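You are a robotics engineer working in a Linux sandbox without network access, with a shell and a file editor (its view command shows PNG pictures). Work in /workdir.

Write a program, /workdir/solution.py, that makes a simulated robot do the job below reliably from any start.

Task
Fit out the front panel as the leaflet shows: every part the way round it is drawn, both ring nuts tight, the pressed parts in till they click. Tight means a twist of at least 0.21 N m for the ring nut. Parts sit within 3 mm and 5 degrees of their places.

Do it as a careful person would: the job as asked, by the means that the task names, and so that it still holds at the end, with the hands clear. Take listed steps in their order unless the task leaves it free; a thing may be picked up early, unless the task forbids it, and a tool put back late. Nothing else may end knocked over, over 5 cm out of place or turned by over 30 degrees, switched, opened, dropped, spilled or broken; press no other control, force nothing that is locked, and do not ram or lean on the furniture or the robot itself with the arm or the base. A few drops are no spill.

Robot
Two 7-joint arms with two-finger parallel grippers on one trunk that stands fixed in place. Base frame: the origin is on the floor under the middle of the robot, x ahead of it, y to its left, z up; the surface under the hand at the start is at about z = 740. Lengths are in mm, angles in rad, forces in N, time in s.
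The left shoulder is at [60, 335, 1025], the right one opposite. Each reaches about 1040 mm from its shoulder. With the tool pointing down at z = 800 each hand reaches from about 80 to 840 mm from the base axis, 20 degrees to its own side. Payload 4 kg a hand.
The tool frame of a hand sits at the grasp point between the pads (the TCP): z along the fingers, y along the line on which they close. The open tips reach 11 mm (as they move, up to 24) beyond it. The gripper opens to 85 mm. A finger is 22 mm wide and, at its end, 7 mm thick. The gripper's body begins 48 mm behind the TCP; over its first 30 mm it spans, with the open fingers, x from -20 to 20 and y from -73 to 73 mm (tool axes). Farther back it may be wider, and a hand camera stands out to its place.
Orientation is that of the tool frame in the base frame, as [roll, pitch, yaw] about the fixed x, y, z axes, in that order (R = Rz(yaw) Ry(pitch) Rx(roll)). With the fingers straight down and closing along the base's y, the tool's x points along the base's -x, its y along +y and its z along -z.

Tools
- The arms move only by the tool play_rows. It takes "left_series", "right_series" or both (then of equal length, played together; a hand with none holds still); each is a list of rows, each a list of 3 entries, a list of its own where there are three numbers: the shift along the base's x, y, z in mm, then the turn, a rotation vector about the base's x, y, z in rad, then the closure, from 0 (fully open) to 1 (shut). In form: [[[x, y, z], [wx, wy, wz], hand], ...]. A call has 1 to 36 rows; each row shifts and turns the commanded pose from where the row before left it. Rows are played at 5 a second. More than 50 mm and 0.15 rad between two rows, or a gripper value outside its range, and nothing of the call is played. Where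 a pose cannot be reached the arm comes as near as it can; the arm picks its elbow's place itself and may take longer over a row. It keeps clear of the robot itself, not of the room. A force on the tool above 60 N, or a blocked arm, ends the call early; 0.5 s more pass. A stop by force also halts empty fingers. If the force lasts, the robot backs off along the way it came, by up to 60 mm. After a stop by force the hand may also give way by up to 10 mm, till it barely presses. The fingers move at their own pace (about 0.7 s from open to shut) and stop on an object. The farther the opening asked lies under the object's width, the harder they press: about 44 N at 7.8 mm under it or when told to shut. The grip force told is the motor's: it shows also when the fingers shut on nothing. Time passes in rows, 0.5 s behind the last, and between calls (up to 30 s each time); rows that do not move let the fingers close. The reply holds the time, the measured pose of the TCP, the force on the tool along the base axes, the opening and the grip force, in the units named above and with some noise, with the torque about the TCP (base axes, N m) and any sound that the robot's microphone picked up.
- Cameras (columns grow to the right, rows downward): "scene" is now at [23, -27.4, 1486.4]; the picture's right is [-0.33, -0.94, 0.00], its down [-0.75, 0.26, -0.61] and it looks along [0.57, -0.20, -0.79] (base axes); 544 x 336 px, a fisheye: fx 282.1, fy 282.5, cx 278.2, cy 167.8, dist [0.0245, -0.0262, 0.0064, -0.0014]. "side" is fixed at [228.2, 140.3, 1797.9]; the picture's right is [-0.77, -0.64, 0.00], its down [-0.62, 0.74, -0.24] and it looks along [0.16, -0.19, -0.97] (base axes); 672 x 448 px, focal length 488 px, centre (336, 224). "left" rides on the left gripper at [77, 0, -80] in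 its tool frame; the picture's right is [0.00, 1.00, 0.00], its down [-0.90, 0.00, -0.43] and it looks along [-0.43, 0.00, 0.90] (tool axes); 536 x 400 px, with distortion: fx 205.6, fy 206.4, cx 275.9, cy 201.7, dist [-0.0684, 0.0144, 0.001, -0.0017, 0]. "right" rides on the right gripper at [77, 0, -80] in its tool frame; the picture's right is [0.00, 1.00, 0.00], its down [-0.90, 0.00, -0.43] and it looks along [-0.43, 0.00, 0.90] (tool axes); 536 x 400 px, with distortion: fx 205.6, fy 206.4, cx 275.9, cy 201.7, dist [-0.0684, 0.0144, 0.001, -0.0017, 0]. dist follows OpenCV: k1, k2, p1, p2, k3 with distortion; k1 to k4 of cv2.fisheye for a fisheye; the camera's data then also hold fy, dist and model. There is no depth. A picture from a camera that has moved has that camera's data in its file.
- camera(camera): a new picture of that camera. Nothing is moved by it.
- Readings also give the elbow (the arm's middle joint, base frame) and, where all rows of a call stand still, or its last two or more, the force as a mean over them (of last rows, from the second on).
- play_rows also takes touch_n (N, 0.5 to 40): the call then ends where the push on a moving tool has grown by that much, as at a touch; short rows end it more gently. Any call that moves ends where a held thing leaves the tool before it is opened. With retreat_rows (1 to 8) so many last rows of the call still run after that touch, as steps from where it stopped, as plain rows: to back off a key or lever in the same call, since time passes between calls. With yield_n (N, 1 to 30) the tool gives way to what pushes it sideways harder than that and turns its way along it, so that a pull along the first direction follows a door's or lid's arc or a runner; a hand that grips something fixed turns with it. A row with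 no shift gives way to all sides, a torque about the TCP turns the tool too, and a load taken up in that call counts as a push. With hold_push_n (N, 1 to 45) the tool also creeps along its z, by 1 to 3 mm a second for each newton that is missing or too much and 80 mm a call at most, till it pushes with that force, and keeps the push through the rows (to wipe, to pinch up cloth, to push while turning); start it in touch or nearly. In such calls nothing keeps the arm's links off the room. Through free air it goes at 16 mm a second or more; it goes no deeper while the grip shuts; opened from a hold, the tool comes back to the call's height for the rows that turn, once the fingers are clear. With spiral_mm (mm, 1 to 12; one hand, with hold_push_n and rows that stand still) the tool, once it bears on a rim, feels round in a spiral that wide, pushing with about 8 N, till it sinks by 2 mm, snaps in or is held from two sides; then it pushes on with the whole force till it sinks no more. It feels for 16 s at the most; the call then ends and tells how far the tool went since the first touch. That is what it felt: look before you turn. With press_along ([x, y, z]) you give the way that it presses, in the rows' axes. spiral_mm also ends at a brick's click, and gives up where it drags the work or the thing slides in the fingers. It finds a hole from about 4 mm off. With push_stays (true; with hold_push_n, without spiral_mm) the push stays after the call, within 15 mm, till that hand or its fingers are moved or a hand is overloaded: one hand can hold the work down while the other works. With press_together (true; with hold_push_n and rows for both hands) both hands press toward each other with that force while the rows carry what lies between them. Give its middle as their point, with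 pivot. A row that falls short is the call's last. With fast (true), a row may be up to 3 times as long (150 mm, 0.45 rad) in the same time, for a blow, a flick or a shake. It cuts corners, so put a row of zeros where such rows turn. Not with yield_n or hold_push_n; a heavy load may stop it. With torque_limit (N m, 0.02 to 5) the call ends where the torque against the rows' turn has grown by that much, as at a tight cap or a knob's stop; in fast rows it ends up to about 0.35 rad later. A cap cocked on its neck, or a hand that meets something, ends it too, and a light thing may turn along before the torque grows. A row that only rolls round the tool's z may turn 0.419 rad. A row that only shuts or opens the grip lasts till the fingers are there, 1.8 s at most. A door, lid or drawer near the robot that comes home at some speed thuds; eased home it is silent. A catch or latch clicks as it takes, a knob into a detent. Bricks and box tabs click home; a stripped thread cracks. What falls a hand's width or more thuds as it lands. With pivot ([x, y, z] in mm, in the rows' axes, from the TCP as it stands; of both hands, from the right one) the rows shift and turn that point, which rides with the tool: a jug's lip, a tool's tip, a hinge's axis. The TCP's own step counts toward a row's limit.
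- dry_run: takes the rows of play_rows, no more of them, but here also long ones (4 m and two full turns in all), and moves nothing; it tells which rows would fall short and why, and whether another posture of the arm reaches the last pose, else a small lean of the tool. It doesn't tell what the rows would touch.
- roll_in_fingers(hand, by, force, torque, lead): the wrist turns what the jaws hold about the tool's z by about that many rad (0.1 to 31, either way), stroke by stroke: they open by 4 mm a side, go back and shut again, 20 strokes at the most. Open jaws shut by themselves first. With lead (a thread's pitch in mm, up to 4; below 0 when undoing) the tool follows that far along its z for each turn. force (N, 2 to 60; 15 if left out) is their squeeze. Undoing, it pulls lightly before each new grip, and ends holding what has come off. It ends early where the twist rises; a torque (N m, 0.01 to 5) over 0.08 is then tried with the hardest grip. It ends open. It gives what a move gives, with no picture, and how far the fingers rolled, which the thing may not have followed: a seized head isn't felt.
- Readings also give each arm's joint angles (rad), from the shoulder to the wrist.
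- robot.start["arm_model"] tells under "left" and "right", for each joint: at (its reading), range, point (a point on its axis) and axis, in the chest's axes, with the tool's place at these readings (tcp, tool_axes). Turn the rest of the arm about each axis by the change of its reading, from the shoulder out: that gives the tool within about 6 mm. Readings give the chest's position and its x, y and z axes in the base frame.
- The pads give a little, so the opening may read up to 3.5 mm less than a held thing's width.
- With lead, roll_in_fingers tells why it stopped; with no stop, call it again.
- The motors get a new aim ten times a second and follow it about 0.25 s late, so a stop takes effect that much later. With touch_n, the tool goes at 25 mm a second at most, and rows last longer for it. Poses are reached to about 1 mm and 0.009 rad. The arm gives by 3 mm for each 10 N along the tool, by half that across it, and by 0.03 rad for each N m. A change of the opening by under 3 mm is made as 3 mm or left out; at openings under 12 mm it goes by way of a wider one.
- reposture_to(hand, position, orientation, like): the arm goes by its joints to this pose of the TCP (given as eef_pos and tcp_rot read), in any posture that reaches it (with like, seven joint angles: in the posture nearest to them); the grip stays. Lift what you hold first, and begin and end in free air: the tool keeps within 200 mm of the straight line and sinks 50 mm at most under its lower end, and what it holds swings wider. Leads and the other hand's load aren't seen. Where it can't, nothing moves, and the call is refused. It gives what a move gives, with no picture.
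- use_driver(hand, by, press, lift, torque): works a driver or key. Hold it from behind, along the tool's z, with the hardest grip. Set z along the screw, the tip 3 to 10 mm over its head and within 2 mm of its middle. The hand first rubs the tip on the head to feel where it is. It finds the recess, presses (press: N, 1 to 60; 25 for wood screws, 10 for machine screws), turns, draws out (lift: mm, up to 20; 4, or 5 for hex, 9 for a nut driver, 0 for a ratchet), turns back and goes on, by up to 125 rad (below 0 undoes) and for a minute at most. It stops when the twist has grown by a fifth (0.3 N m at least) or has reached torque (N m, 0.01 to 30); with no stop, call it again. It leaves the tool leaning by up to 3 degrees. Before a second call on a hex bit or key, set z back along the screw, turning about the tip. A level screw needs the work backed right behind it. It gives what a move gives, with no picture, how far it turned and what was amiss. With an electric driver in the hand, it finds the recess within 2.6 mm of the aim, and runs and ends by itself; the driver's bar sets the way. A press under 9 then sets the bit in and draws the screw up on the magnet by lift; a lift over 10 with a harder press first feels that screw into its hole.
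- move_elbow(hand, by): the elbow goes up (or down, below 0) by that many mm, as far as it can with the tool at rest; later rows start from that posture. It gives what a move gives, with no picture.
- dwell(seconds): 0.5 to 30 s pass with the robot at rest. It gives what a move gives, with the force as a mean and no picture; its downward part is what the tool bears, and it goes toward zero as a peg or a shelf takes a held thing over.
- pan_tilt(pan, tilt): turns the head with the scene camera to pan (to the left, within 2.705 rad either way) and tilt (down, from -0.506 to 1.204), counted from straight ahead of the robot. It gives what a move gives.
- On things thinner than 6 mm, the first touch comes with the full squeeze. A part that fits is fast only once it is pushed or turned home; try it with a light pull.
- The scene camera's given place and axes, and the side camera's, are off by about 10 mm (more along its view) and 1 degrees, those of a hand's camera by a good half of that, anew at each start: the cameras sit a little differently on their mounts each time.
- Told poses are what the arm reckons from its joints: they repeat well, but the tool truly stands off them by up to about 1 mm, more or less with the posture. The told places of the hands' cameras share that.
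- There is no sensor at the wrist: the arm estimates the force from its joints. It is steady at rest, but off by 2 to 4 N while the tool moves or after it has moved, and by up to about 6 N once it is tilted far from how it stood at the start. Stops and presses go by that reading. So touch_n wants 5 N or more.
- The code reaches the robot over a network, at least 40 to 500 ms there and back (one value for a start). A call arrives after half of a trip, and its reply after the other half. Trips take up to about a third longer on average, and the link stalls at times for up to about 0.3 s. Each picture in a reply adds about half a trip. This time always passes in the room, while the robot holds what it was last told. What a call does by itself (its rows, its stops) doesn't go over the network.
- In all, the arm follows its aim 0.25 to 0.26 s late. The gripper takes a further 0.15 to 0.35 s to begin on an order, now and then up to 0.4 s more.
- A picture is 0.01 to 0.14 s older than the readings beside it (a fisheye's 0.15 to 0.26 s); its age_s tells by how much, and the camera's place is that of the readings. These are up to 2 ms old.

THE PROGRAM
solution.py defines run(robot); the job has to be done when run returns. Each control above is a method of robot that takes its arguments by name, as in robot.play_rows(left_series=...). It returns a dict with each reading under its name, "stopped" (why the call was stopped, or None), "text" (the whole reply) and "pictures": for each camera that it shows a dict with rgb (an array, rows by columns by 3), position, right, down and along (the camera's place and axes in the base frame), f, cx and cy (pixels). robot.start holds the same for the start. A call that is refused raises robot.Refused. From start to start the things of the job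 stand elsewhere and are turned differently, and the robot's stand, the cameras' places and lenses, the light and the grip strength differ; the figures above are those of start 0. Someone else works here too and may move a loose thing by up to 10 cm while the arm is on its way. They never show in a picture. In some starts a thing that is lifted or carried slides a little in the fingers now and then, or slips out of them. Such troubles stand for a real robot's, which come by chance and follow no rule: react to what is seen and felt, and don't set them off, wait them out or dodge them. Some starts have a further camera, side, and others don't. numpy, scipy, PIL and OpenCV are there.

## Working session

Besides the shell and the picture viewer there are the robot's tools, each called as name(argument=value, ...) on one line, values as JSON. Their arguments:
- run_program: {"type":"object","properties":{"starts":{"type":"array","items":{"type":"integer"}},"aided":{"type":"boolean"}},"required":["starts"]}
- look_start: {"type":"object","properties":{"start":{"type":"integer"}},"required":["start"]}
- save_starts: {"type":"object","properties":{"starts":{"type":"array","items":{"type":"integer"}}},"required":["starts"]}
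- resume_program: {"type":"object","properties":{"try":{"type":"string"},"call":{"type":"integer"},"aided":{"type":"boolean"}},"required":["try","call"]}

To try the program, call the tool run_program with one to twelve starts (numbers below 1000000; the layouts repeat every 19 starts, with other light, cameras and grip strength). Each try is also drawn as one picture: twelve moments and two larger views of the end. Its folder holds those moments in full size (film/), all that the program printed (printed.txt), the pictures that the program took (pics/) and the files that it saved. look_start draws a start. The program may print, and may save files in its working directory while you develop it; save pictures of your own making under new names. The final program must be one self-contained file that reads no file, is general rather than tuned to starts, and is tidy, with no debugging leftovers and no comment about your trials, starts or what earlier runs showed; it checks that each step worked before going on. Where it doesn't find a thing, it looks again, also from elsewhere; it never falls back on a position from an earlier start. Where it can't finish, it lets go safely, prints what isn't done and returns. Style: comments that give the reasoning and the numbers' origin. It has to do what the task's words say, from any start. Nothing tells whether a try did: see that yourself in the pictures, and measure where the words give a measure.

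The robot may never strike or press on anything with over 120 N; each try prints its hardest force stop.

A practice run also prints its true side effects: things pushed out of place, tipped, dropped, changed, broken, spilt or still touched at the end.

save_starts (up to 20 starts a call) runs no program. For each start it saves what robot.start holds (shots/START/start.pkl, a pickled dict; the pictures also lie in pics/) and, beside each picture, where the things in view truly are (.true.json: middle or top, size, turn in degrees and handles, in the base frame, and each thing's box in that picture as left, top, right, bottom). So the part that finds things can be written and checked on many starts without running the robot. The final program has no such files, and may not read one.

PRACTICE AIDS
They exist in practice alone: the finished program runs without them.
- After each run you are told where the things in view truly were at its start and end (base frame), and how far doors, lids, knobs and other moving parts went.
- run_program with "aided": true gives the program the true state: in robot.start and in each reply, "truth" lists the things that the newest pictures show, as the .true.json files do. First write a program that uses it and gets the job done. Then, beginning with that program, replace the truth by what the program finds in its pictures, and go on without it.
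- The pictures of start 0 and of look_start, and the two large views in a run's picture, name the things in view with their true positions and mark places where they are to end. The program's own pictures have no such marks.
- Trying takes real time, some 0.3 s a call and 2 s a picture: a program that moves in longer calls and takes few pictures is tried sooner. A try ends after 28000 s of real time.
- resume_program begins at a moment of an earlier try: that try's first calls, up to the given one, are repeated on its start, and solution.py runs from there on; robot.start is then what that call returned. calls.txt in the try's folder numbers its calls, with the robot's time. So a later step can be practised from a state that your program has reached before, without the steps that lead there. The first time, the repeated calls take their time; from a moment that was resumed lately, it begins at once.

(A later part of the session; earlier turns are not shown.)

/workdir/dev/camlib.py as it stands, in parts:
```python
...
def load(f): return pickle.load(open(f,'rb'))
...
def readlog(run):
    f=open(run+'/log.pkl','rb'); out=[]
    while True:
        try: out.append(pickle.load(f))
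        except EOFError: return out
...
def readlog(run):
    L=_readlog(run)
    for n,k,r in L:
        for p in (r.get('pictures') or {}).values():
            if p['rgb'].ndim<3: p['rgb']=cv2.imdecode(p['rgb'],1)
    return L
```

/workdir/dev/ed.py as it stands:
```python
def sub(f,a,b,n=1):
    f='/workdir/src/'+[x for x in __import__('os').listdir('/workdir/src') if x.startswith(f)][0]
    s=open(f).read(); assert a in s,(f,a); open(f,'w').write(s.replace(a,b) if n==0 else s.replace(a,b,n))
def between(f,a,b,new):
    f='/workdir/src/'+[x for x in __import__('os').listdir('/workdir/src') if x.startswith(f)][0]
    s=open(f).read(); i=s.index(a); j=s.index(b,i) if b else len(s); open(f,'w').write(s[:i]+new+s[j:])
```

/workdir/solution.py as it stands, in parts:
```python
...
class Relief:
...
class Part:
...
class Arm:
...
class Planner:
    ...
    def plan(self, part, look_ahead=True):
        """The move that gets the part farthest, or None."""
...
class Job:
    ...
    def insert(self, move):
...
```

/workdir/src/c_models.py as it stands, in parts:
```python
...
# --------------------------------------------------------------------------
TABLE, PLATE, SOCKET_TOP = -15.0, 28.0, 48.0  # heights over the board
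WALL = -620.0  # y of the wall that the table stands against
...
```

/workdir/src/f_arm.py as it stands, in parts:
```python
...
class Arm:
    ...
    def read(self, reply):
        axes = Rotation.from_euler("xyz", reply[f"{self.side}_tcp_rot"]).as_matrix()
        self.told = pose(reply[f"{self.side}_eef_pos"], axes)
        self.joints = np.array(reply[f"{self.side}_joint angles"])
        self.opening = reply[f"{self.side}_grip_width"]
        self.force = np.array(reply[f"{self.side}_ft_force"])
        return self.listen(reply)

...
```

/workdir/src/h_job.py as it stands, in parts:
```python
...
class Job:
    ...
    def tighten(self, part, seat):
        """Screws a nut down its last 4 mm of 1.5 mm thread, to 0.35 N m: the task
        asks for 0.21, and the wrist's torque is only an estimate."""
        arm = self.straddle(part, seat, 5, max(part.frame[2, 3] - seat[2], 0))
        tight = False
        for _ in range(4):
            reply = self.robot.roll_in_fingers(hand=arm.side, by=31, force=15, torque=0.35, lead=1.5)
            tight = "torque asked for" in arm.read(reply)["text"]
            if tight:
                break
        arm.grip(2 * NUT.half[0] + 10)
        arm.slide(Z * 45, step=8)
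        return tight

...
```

```bash
cd /workdir; cat > /tmp/t2.py <<'EOF'
exec(open('/workdir/dev/ed.py').read())
sub('c_','TABLE, PLATE, SOCKET_TOP = -15.0, 28.0, 48.0  # heights over the board','TABLE, PLATE = -15.0, 28.0  # heights over the board')
sub('h_','''            reply = self.robot.roll_in_fingers(hand=arm.side, by=31, force=15, torque=0.35, lead=1.5)
''','''            reply = self.robot.roll_in_fingers(hand=arm.side, by=31, force=15, torque=0.35,
                                               lead=1.5)
''')
EOF
python /tmp/t2.py; cat dev/t20.py dev/load.py dev/t21.py | head -120; cat dev/x6.py dev/log.py
```

```text
exec(open('dev/t18.py').read().split("if __name__")[0])
def case(s,name,near):
    st=readlog(RUNS[s])[0][2]; arms=[Arm(Fake(st),h) for h in('left','right')]
    for a in arms: a.bench=CAL[s,a.side][0]
    loose=[Part(KIND[n],f) for n,f in pickle.load(open(f'dev/found{s}.pkl','rb'))]
    for p in loose:
        f=p.settled()
        if angle_between(f[2,:3],p.frame[2,:3])<.1: p.frame=f
    p=min((p for p in loose if p.kind.name==name),key=lambda p:length(p.middle[:2]-near))
    i=[k for k,_ in STEPS].index(p.kind); done=[k for k,_ in STEPS[:i]]
    rest=[q for q in loose if q is not p and q.kind not in done]; fitted=[Part(k,pose(se)) for k,se in STEPS[:i]]
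    return arms,p,rest,Relief([(q.kind.shape,q.frame) for q in rest+fitted],BARE),np.array(STEPS[i][1],float)
if __name__=='__main__':
  for s,name,near in ((12,'dust cap',(-131,334)),(6,'yellow lamp',(-3,124)),(8,'dust cap',(24,327))):
    arms,p,rest,rel,seat=case(s,name,near)
    print(s,name,p.middle,p.frame[:3,2],arms[0].bench[:3,3],[(q.kind.name,q.middle.round()) for q in rest if length(q.middle-p.middle)<70])
    for room,bend in ((0.25,0),(1.05,0),(1.05,.2)):
        JOINT_ROOM[4]=room; LEAST_BEND=bend; pl=Planner(arms,rel,seat,[]); t0=time.time()
        for pur in (['lay'] if p.tilt>2 else ['fit'])+['shift']:
            m=pl.cheapest(p,pur,False); print('  ',room,bend,pur,m and tell(m),'%.1f'%(time.time()-t0))
import sys,time,os; sys.path.insert(0,'/workdir/dev')
import glob,pickle,json
for _f in sorted(glob.glob('/workdir/src/*.py')): exec(compile(open(_f).read(),_f,'exec'))
from camlib import load,save,readlog
np.set_printoptions(suppress=True,precision=2,linewidth=170)
def truth_of(s):
    th={}
    for f in glob.glob(f'/workdir/shots/{s%19}/pics/*.true.json'):
        for t in json.load(open(f))['things']: th[(t['name'],tuple(np.round(t['centre'])))]=t
    return list(th.values())
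def plate_of(s):
    if s%19==18: return np.array([398,-60,755.])
    return np.r_[[t['centre'] for t in truth_of(s) if t['name']=='panel plate'][0][:2],755.]
def dataset(run):
    """list of dict(side,tag,picture,told,opening,truth,...) and calibrations"""
    L=readlog(run); out=[]; cal={}; last=None
    for n,k,r in L:
        if 'left_eef_pos' in r: last=r
        if n=='camera' and k['camera']!='scene':
            h=k['camera']; out.append(dict(side=h,tag='cal',picture=r['pictures'][h],truth=r.get('truth'),opening=last[h+'_grip_width'],told=pose(last[h+'_eef_pos'],Rotation.from_euler('xyz',last[h+'_tcp_rot']).as_matrix())))
        if n=='note' and k=='view': out[-1].update(tag=r['tag'],name=r.get('name_'),spot=r.get('spot'))
        if n=='note' and k=='cal': cal[r['side']]=(r['bench'],r['mount'])
    return out,cal
def view_of(d,bench,mount):
    return View(d['picture'],inverse(bench)@camera_pose(d['picture'])@mount,[(gripper_shape(d['opening']),inverse(bench)@d['told'])])
RUNS={int(r.split('start')[1]):r for r in sorted(glob.glob('/workdir/runs/01[12]_start*'))}
def true_parts(ds,P):
    th={}
    for d in ds:
        for t in d['truth']:
            if t['name'] in KIND:
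                c=np.array(t['centre'])-P
                for k in list(th):
                    if k[0]==t['name'] and length(np.array(k[1])-c)<3: del th[k]
                th[t['name'],tuple(c)]=dict(name=t['name'],c=c,yaw=t['yaw'],tilt=t['tilt'])
    return list(th.values())
def describe(p,T):
    t=min(T,key=lambda t:length(t['c']-p.middle)); d=p.middle-t['c']
    return t,'%-22s %-8s at %s d %s tilt %3.0f/%3.0f dyaw %4.0f'%(p.kind.name,'ok' if t['name']==p.kind.name else '!!'+t['name'],p.middle.round(),d.round(1),p.tilt/DEG,t['tilt'],wrapped(heading(p.frame[:3,0])-(t['yaw']+90)*DEG)/DEG)
KIND={k.name:k for k in KINDS}
def frames_from_truth(t):
    k=KIND[t['name']]; out=[]; c=t['c']
    tl=t['tilt']
    if tl<3: R=[turn(Z*(t['yaw']+90)*DEG)]
    elif tl>177: R=[turn(Z*a*DEG)@turn(X*np.pi) for a in ([0] if k.round else range(0,360,15))]
    elif k.round: R=[turn(Z*a*DEG)@turn(Y*tl*DEG) for a in range(0,360,15)]
    elif tl<45: R=[turn(turn(Z*a*DEG)@X*tl*DEG)@turn(Z*(t['yaw']+90)*DEG) for a in range(0,360,20)]
    else: R=[turn(Z*a*DEG)@turn(ax*tl*DEG) for a in range(0,360,15) for ax in(X,-X,Y,-Y)]
    return [pose(c-r@k.shape.middle,r) for r in R]
def closeups(s,CAL):
    D,_=dataset(RUNS[s]); ds=[d for d in D if d['tag']=='close']; out=[]
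    for _,g in itertools.groupby(ds,key=lambda d:tuple(d['spot'])):
        g=list(g); views=[view_of(d,*CAL[s,d['side']]) for d in g]
        for v in views: v.balance(FIXED)
        T=[t for t in true_parts(g[-1:],plate_of(s))+true_parts(g[:1],plate_of(s)) if t['name']==g[0]['name'] and length((t['c']-g[0]['spot'])[:2])<5]
        if T and len(true_parts(g,plate_of(s)))==len({(t['name'],tuple(np.round(t['c']))) for t in true_parts(g,plate_of(s))}): out.append((T[0],views,g))
    return out
def unpack(p): return {**p,'rgb':cv2.imdecode(p['rgb'],1)[:,:,::-1 if p.get('bgr') else 1].copy()}
class Fake:
    def __init__(s,st): s.start=st
def state_at(run,call):
    """job with arms as after that call, and the last view note before it"""
    from calls import entries
    n=0; note=None; pic=None
    for name,k,r in entries(run):
        if name=='start': job=Job(Fake(r)); continue
        if name=='note':
            if k=='cal':
                a=job.arms[r['side']=='right']; a.bench=a.calibrated=r['bench']; a.mount=r['mount']
            if k=='view': note=r; note['picture']=unpack(pic); note['call']=n
            continue
        if name=='refused': continue
        if n==call: break
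        n+=1
        if name=='camera': pic=list(r['pictures'].values())[0]
        elif 'left_eef_pos' in r:
            for a in job.arms: a.read(r)
    parts=[Part(KIND[nm],f) for nm,f in note['parts']]; job.fitted=parts[:note['step']]; job.loose=parts[note['step']:]
    return job,note
def notes(run):
    from calls import entries
    n=0
    for name,k,r in entries(run):
        if name=='note':
            if k=='view': r.update(picture=unpack(last['pictures'][r['side']]),truth=last.get('truth'),call=n); yield r
        elif name not in('start','refused'): n+=1; last=r
def view_from(note): return View(note['picture'],note['frame'],[(gripper_shape(note['opening']),note['tool'])])
def parts_from(note): return [Part(KIND[nm],f) for nm,f in note['parts']]
exec(open('dev/t20.py').read().split("\nif __name__")[0])
arms,p,rest,rel,seat=case(12,'dust cap',(-131,334)); pl=Planner(arms,rel,seat,[]); up=p.frame[2,:3]
print(pl.free_spots(p)); n=[0]
def wl(s,move,shifts,costs,f=Planner.way_to_leave):
    r=f(s,move,shifts,costs); n[0]+=1
    if n[0]%40==1:
      w=round(move.hold.width); a=move.part.frame@move.grasp; b=raised(move.goal,move.drop)@move.grasp
      print(tell(move),rel.room(a,hand_points(w,move.opening)[1],7).round(1),rel.room(b,hand_points(w,w+5)[1],7).round(1),move.arm.strain(a),move.arm.strain(b))
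    return r
Planner.way_to_leave=wl
print(pl.cheapest(p,'shift',False),n)

np.set_printoptions(suppress=True,precision=1,linewidth=200)
_run=run
def run(robot):
    robot=Logged(robot); T0=_time.process_time(); st={'P':None,'truth':[]}
    def now(): return '[%4.0f %4.0f c%d]'%(st.get('t',0),_time.process_time()-T0,robot._n)
    def wrap(cls,name,after=None,before=None):
        f=getattr(cls,name)
        def g(s,*a,**k):
            b=before(s,*a,**k) if before else None
            r=f(s,*a,**k)
            if 't' in getattr(robot,'last',{}): st['t']=robot.last['t']
            if after: after(s,r,b,*a,**k)
            return r
        setattr(cls,name,g)
    def true(part):
        tr=st['truth']; c=[t for t in tr if t['name']==part.kind.name]
        if not c or st['P'] is None: return ''
        t=min(c,key=lambda t:length(np.array(t['centre'])-st['P']-part.middle))
        return ' TRUE d%s tilt %s yaw %s'%(part.middle-(np.array(t['centre'])-st['P']),t['tilt'],t['yaw']+90)
    def show(p): return '%s at %s tilt %.0f yaw %.1f b %.2f'%(p.kind.name,p.frame[:3,3] if p.tilt<.2 else p.middle,p.tilt/DEG,heading(p.frame[:,0])/DEG,p.belief)+true(p)
    def looked(arm,v,b):
        st['truth']=robot.last.get('truth') or []
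        for t in st['truth']:
            if t['name']=='panel plate': st['P']=np.r_[t['centre'][:2],755.]
    wrap(Arm,'look',looked)
    def joblook(job,v,b,arm,over_plate=False):
        e=inverse(arm.bench)@arm.calibrated; st['reg']=(apply(e,arm.tool[:3,3])-arm.tool[:3,3])
        robot.note('view',tag='job',side=arm.side,frame=v.frame,tool=v.hand[0][1],opening=arm.opening,parts=[(p.kind.name,p.frame) for p in job.fitted+job.loose],held=job.held and (job.held.part.kind.name,job.held.grasp),step=len(job.fitted),why=st.get('why'))
    wrap(Job,'look',joblook)
    def why(w): return lambda *a,**k: st.update(why=w)
    wrap(Job,'calibrate',lambda j,r,b,arm:(print(now(),'cal',arm.side,arm.bench[:3,3],'yaw %.2f'%(turn_of(arm.bench)[2]/DEG),arm.mount[:3,3],turn_of(arm.mount)*1000),robot.note('cal',side=arm.side,bench=arm.bench,mount=arm.mount)))
    wrap(Job,'survey',lambda j,r,b:print(now(),'survey',len(j.loose),'missing',[k.name for k in Counter(k for k,_ in STEPS)-Counter(p.kind for p in j.loose+j.fitted)],'extra',[k.name for k in Counter(p.kind for p in j.loose+j.fitted)-Counter(k for k,_ in STEPS)]),why('survey'))
    wrap(Job,'find',lambda j,p,b,*a:print(now(),'see',p and show(p)),why('find'))
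    wrap(Job,'drag',None,lambda j,p,a,t,s:print(now(),'  drag',a.side,t[:3,3],s))
    def tell(j,m):
        st['why']='pick'; a=m.part.frame@m.grasp; b=m.goal@m.grasp; f=lambda t:'%.0f/%.0f'%(np.arccos(-t[2,2].clip(-1,1))/DEG,heading(t[:,0])/DEG)
        print(now(),'  %s %s %s o%d %s>%s drop %.1f cost %.2f %s'%(m.purpose,m.arm.side[0],'' if m.hold.exact else 'ROUGH',m.opening,f(a),f(b),m.drop,m.cost,m.goal[:2,3].round() if m.purpose!='fit' else ''))
        return m.part.middle
    wrap(Job,'pick',lambda j,r,b,m:print(now(),'  picked: refit',m.part.middle-b,'w %.1f/%.1f'%(m.arm.opening,m.hold.width)),tell)
    def held(j,r,b,m):
        mid=m.part.kind.shape.middle; d=apply(inverse(m.grasp),mid)-apply(inverse(b),mid); p=Part(m.part.kind,m.arm.tool@inverse(m.grasp))
        print(now(),'  held d',d,'turn',turn_of(inverse(m.grasp)@b)/DEG,'reg',st['reg'],true(p))
    wrap(Job,'check_hold',held,lambda j,m:(st.update(why='held'),m.grasp)[1])
    def pause(arm,r,b,rows=1,**k):
        if 'spiral_mm' in k: print(now(),'  spiral',(arm.tool-b)[:3,3],robot.last['stopped'])
    wrap(Arm,'pause',pause,lambda arm,*a,**k:arm.tool)
    def played(arm,r,b,rows,**k):
        if 'hold_push_n' in k and 'spiral_mm' not in k: st.setdefault('push',[]).append('%d:%.1f%s'%(k['hold_push_n'],arm.tool[2,3]+arm.tool[2,2]*tip_reach(arm.opening),'*' if robot.last.get('heard') else ''))
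    wrap(Arm,'play',played)
    wrap(Job,'let_go',None,lambda j,f:print(now(),'  let go at',(j.held.arm.tool@inverse(j.held.grasp)-j.held.goal)[:3,3],'F',j.held.arm.force))
    wrap(Job,'press',lambda j,r,b,*a,**k:print(now(),'  pressed',' '.join(st.pop('push',[]))),why('press'))
    wrap(Job,'tighten',lambda j,r,b,*a:print(now(),'  tight',r),why('tighten'))
    if SKIP:
        ds=Job.do_step; cnt=[0]
        def do_step(j,kind,seat):
            cnt[0]+=1
            if cnt[0]<=SKIP[0]: j.fitted.append(Part(kind,pose(seat)))
            elif cnt[0]<=SKIP[1]: ds(j,kind,seat)
            else: raise Trouble('enough')
        Job.do_step=do_step
    import io,contextlib,sys
    class Tee:
        def __init__(s): s.f=open('trace.txt','w'); s.keep=[]; s.b=''
        def write(s,t):
            s.f.write(t); s.f.flush(); s.b+=t
            while '\n' in s.b:
                l,s.b=s.b.split('\n',1)
                if l[:1]!='[': s.keep.append(l[:90])
        def flush(s): pass
    tee=Tee()
    try:
        with contextlib.redirect_stdout(tee): _run(robot)
    finally: print('\n'.join(tee.keep[-7:]),len(tee.keep),now())
import pickle as _pk, time as _time
def _pack(rep):
    rep=dict(rep)
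    if rep.get('pictures'): rep['pictures']={c:{**p,'rgb':cv2.imencode('.jpg',np.ascontiguousarray(np.asarray(p['rgb'])[:,:,::-1]),[cv2.IMWRITE_JPEG_QUALITY,96,cv2.IMWRITE_JPEG_SAMPLING_FACTOR,cv2.IMWRITE_JPEG_SAMPLING_FACTOR_444])[1],'bgr':True} for c,p in rep['pictures'].items()}
    return rep
class Logged:
    def __init__(s,robot):
        s._r=robot; s.start=robot.start; s.Refused=robot.Refused; s._f=open('log.pkl','wb'); s._n=0
        _pk.dump(('start',{},_pack(robot.start)),s._f); s._f.flush()
    def note(s,name,**k):
        _pk.dump(('note',name,k),s._f); s._f.flush()
    def __getattr__(s,name):
        def call(**k):
            try: rep=getattr(s._r,name)(**k)
            except s._r.Refused as e:
                print('[ REFUSED',s._n,name,e); _pk.dump(('refused',k,{'text':str(e)}),s._f); raise
            s._n+=1; s.last=rep
            if s._f.tell()>30e6: s._f.close(); s._f=open('log_%05d.pkl'%s._n,'wb')
            _pk.dump((name,k,_pack(rep)),s._f); s._f.flush()
            return rep
        return call
```

```bash
cd /workdir; cat dev/backup_ctx7/*.py > /tmp/old.py; cat src/*.py > /tmp/new.py; cat > dev/t36.py <<'EOF'
# regression: planner and refine before/after the tidy-up
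import sys,pickle,time; sys.path.insert(0,'/workdir/dev'); sys.path.insert(0,'/tmp')
import numpy as np, old, new, glob
from camlib import readlog
CAL=pickle.load(open('dev/cal.pkl','rb'))
RUNS={int(r.split('start')[1]):r for r in sorted(glob.glob('/workdir/runs/01[12]_start*'))}
class Fake:
    def __init__(s,st): s.start=st
worst=0
for s in (12,6,8):
    st=readlog(RUNS[s])[0][2]; out=[]
    for M in (old,new):
        KIND={k.name:k for k in M.KINDS}
        arms=[M.Arm(Fake(st),h) for h in('left','right')]
        for a in arms: a.bench=CAL[s,a.side][0]
        loose=[M.Part(KIND[n],f) for n,f in pickle.load(open(f'dev/found{s}.pkl','rb'))]
        res=[]
        for p in loose:
            seat=np.array([se for k,se in M.STEPS if k is p.kind][0],float)
            rel=M.Relief([(q.kind.shape,q.frame) for q in loose if q is not p],M.BARE)
            m=M.Planner(arms,rel,seat,[]).plan(p)
            m2=m and M.Planner(arms,rel,seat,[(m.arm,p.frame@m.grasp)]).plan(p)
            res.append([np.r_[x.cost,x.grasp.ravel(),x.goal.ravel(),x.drop,x.opening] if x else np.zeros(35) for x in (m,m2)])
        out.append(np.array(res))
    print(s,abs(out[0]-out[1]).max(),flush=True)
EOF
time OMP_NUM_THREADS=1 python dev/t36.py; cat src/*.py > solution.py; python -m py_compile solution.py; python /tmp/unused.py
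```

```text
12 1.3877787807814457e-17
6 4.440892098500626e-16
8 1.806595600834934
unused def run
unused global SOCKET_TOP
unused global _
real	3m37.917s
user	3m37.083s
sys	0m0.311s
```

```bash
cd /workdir; sed -i 's/for s in (12,6,8)/for s in (8,)/; s/print(s,abs(out\[0\]-out\[1\]).max(),flush=True)/print(s,"cost diff",abs(out[0]-out[1])[...,0].max(),"rest",abs(out[0]-out[1]).max(-1).round(2).T)/' dev/t36.py; OMP_NUM_THREADS=1 python dev/t36.py; cp solution.py /tmp/s.py; python /tmp/unused.py
```

```text
8 cost diff 4.440892098500626e-16 rest [[0.   0.   0.   1.81 0.   0.   0.   0.   0.   0.   0.   0.   0.   0.
  0.   0.  ]
 [0.   0.   0.   1.81 0.   0.   0.   0.   0.   0.   0.   0.   0.   0.
  0.   0.  ]]
unused def run
unused global _
```

run_program(starts=[50])

```text
start 50: the program ran to its end; ended at 2243 s after 1040 calls; force stops 0; side effects: none; picture: runs/021_start50/film.png
truly, at the start (base frame, mm): black insulating ring middle [373.0, -55.0, 759.0], turned -90.0 degrees; red insulating ring middle [373.0, -125.0, 759.0], turned -90.0 degrees; vent louvre middle [561.0, 277.0, 765.0], turned 78.0 degrees; current meter middle [370.0, 429.0, 761.0], turned 87.0 degrees; rocker switch middle [279.0, 129.0, 762.0], turned -145.0 degrees; green lamp middle [394.0, 196.0, 761.0], turned -107.0 degrees; yellow lamp middle [307.0, 175.0, 761.0], turned -75.0 degrees; dust cap middle [315.0, 424.0, 748.0], turned 96.0 degrees; dust cap middle [333.0, 257.0, 763.0], turned -12.0 degrees; white scale ring middle [536.0, -37.0, 759.0], turned 77.0 degrees; blue scale ring middle [554.0, -138.0, 759.0], turned -146.0 degrees; pointer knob middle [568.0, -259.0, 748.0], turned -44.0 degrees; pointer knob middle [333.0, -207.0, 763.0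], turned -175.0 degrees; ring nut middle [373.0, -195.0, 760.0], turned -90.0 degrees; ring nut middle [453.0, -195.0, 760.0], turned -90.0 degrees; panel plate middle [448.0, 90.0, 783.0], turned -90.0 degrees
truly, at the end (base frame, mm): black insulating ring middle [376.0, 129.0, 787.0], turned -94.0 degrees; red insulating ring middle [376.0, 50.0, 787.0], turned -89.0 degrees; vent louvre middle [438.0, 90.0, 787.0], turned -90.0 degrees; current meter middle [528.0, 112.0, 780.0], turned -90.0 degrees; rocker switch middle [488.0, 90.0, 782.0], turned -90.0 degrees; green lamp middle [528.0, 64.0, 782.0], turned -100.0 degrees; yellow lamp middle [528.0, 38.0, 782.0], turned -113.0 degrees; dust cap middle [376.0, 50.0, 804.0], turned 31.0 degrees; dust cap middle [376.0, 130.0, 804.0], turned -57.0 degrees; white scale ring middle [488.0, 132.0, 787.0], turned -90.0 degrees; blue scale ring middle [488.0, 48.0, 787.0], turned -90.0 degrees; pointer knob middle [488.0, 48.0, 800.0], turned -88.0 degrees; pointer knob middle [488.0, 132.0, 800.0], turned -91.0 degrees; ring nut middle [376.0, 130.0, 797.0], turned -108.0 degrees; ring nut middle [376.0, 50.0, 797.0], turned -106.0 degrees
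The panel is fitted out.
```

View /workdir/runs/021_start50/film.png

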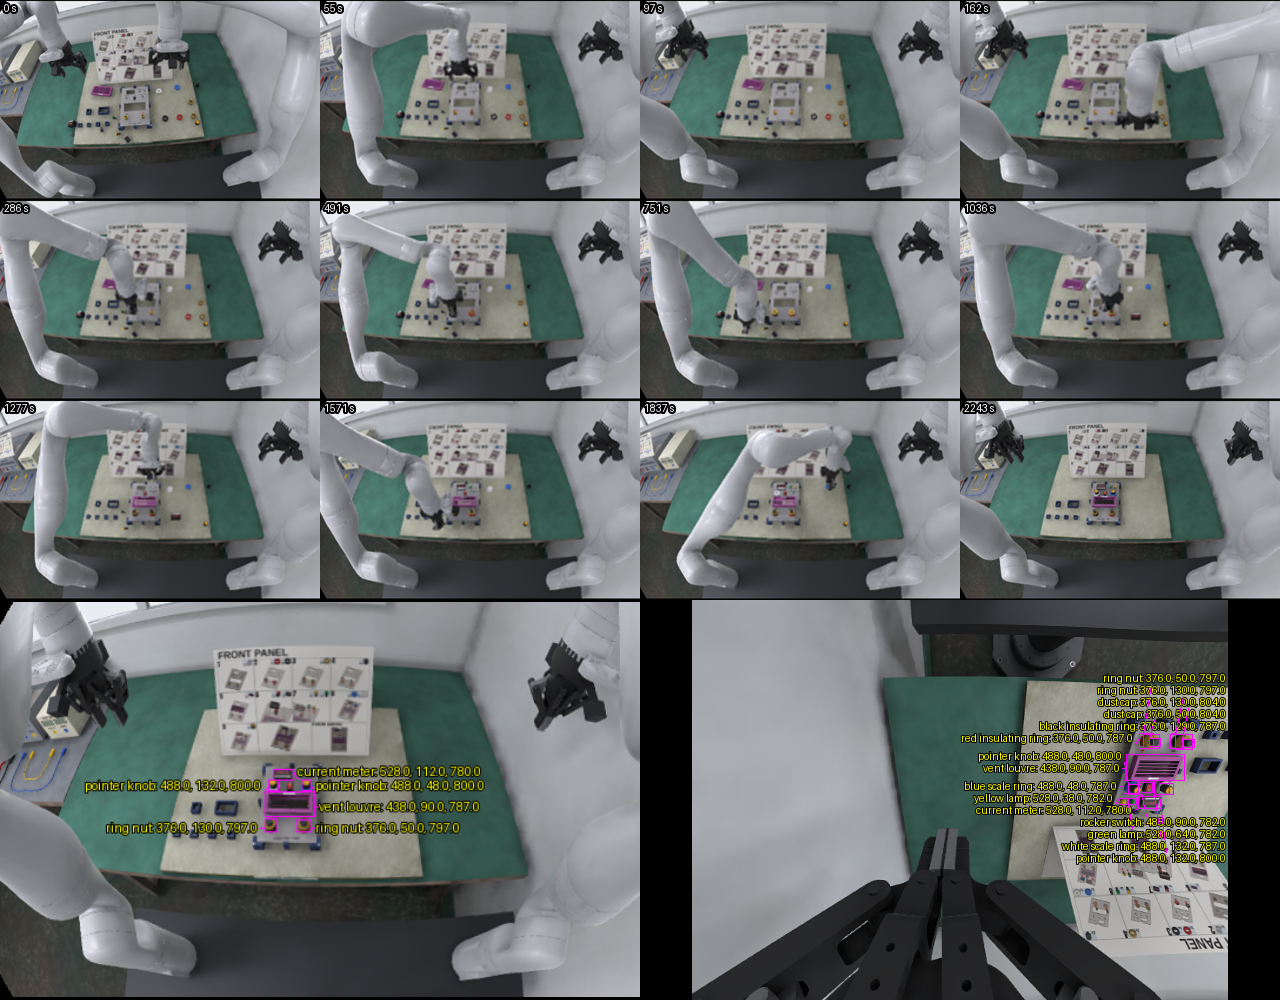

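```bash
cd /workdir; ls runs/021_start50 | head -20; cat runs/021_start50/printed.txt; cat src/*.py | cmp - solution.py && echo same; md5sum solution.py; df -h /workdir | tail -1; du -sh runs/021_start50; grep -c . runs/021_start50/calls.txt; grep -i "roll_in" runs/021_start50/calls.txt | cut -c1-300
```

```text
calls.txt
film
film.png
pics
printed.txt
solution.py
The panel is fitted out.
same
837f2d36e44200a9a83a81730d78445d  solution.py
/dev/vda        252G  4.5G   77G   6% /
64M	runs/021_start50
1036
200 491.2 s roll_in_fingers
201 517.2 s roll_in_fingers
251 670.2 s roll_in_fingers
252 694.7 s roll_in_fingers
```

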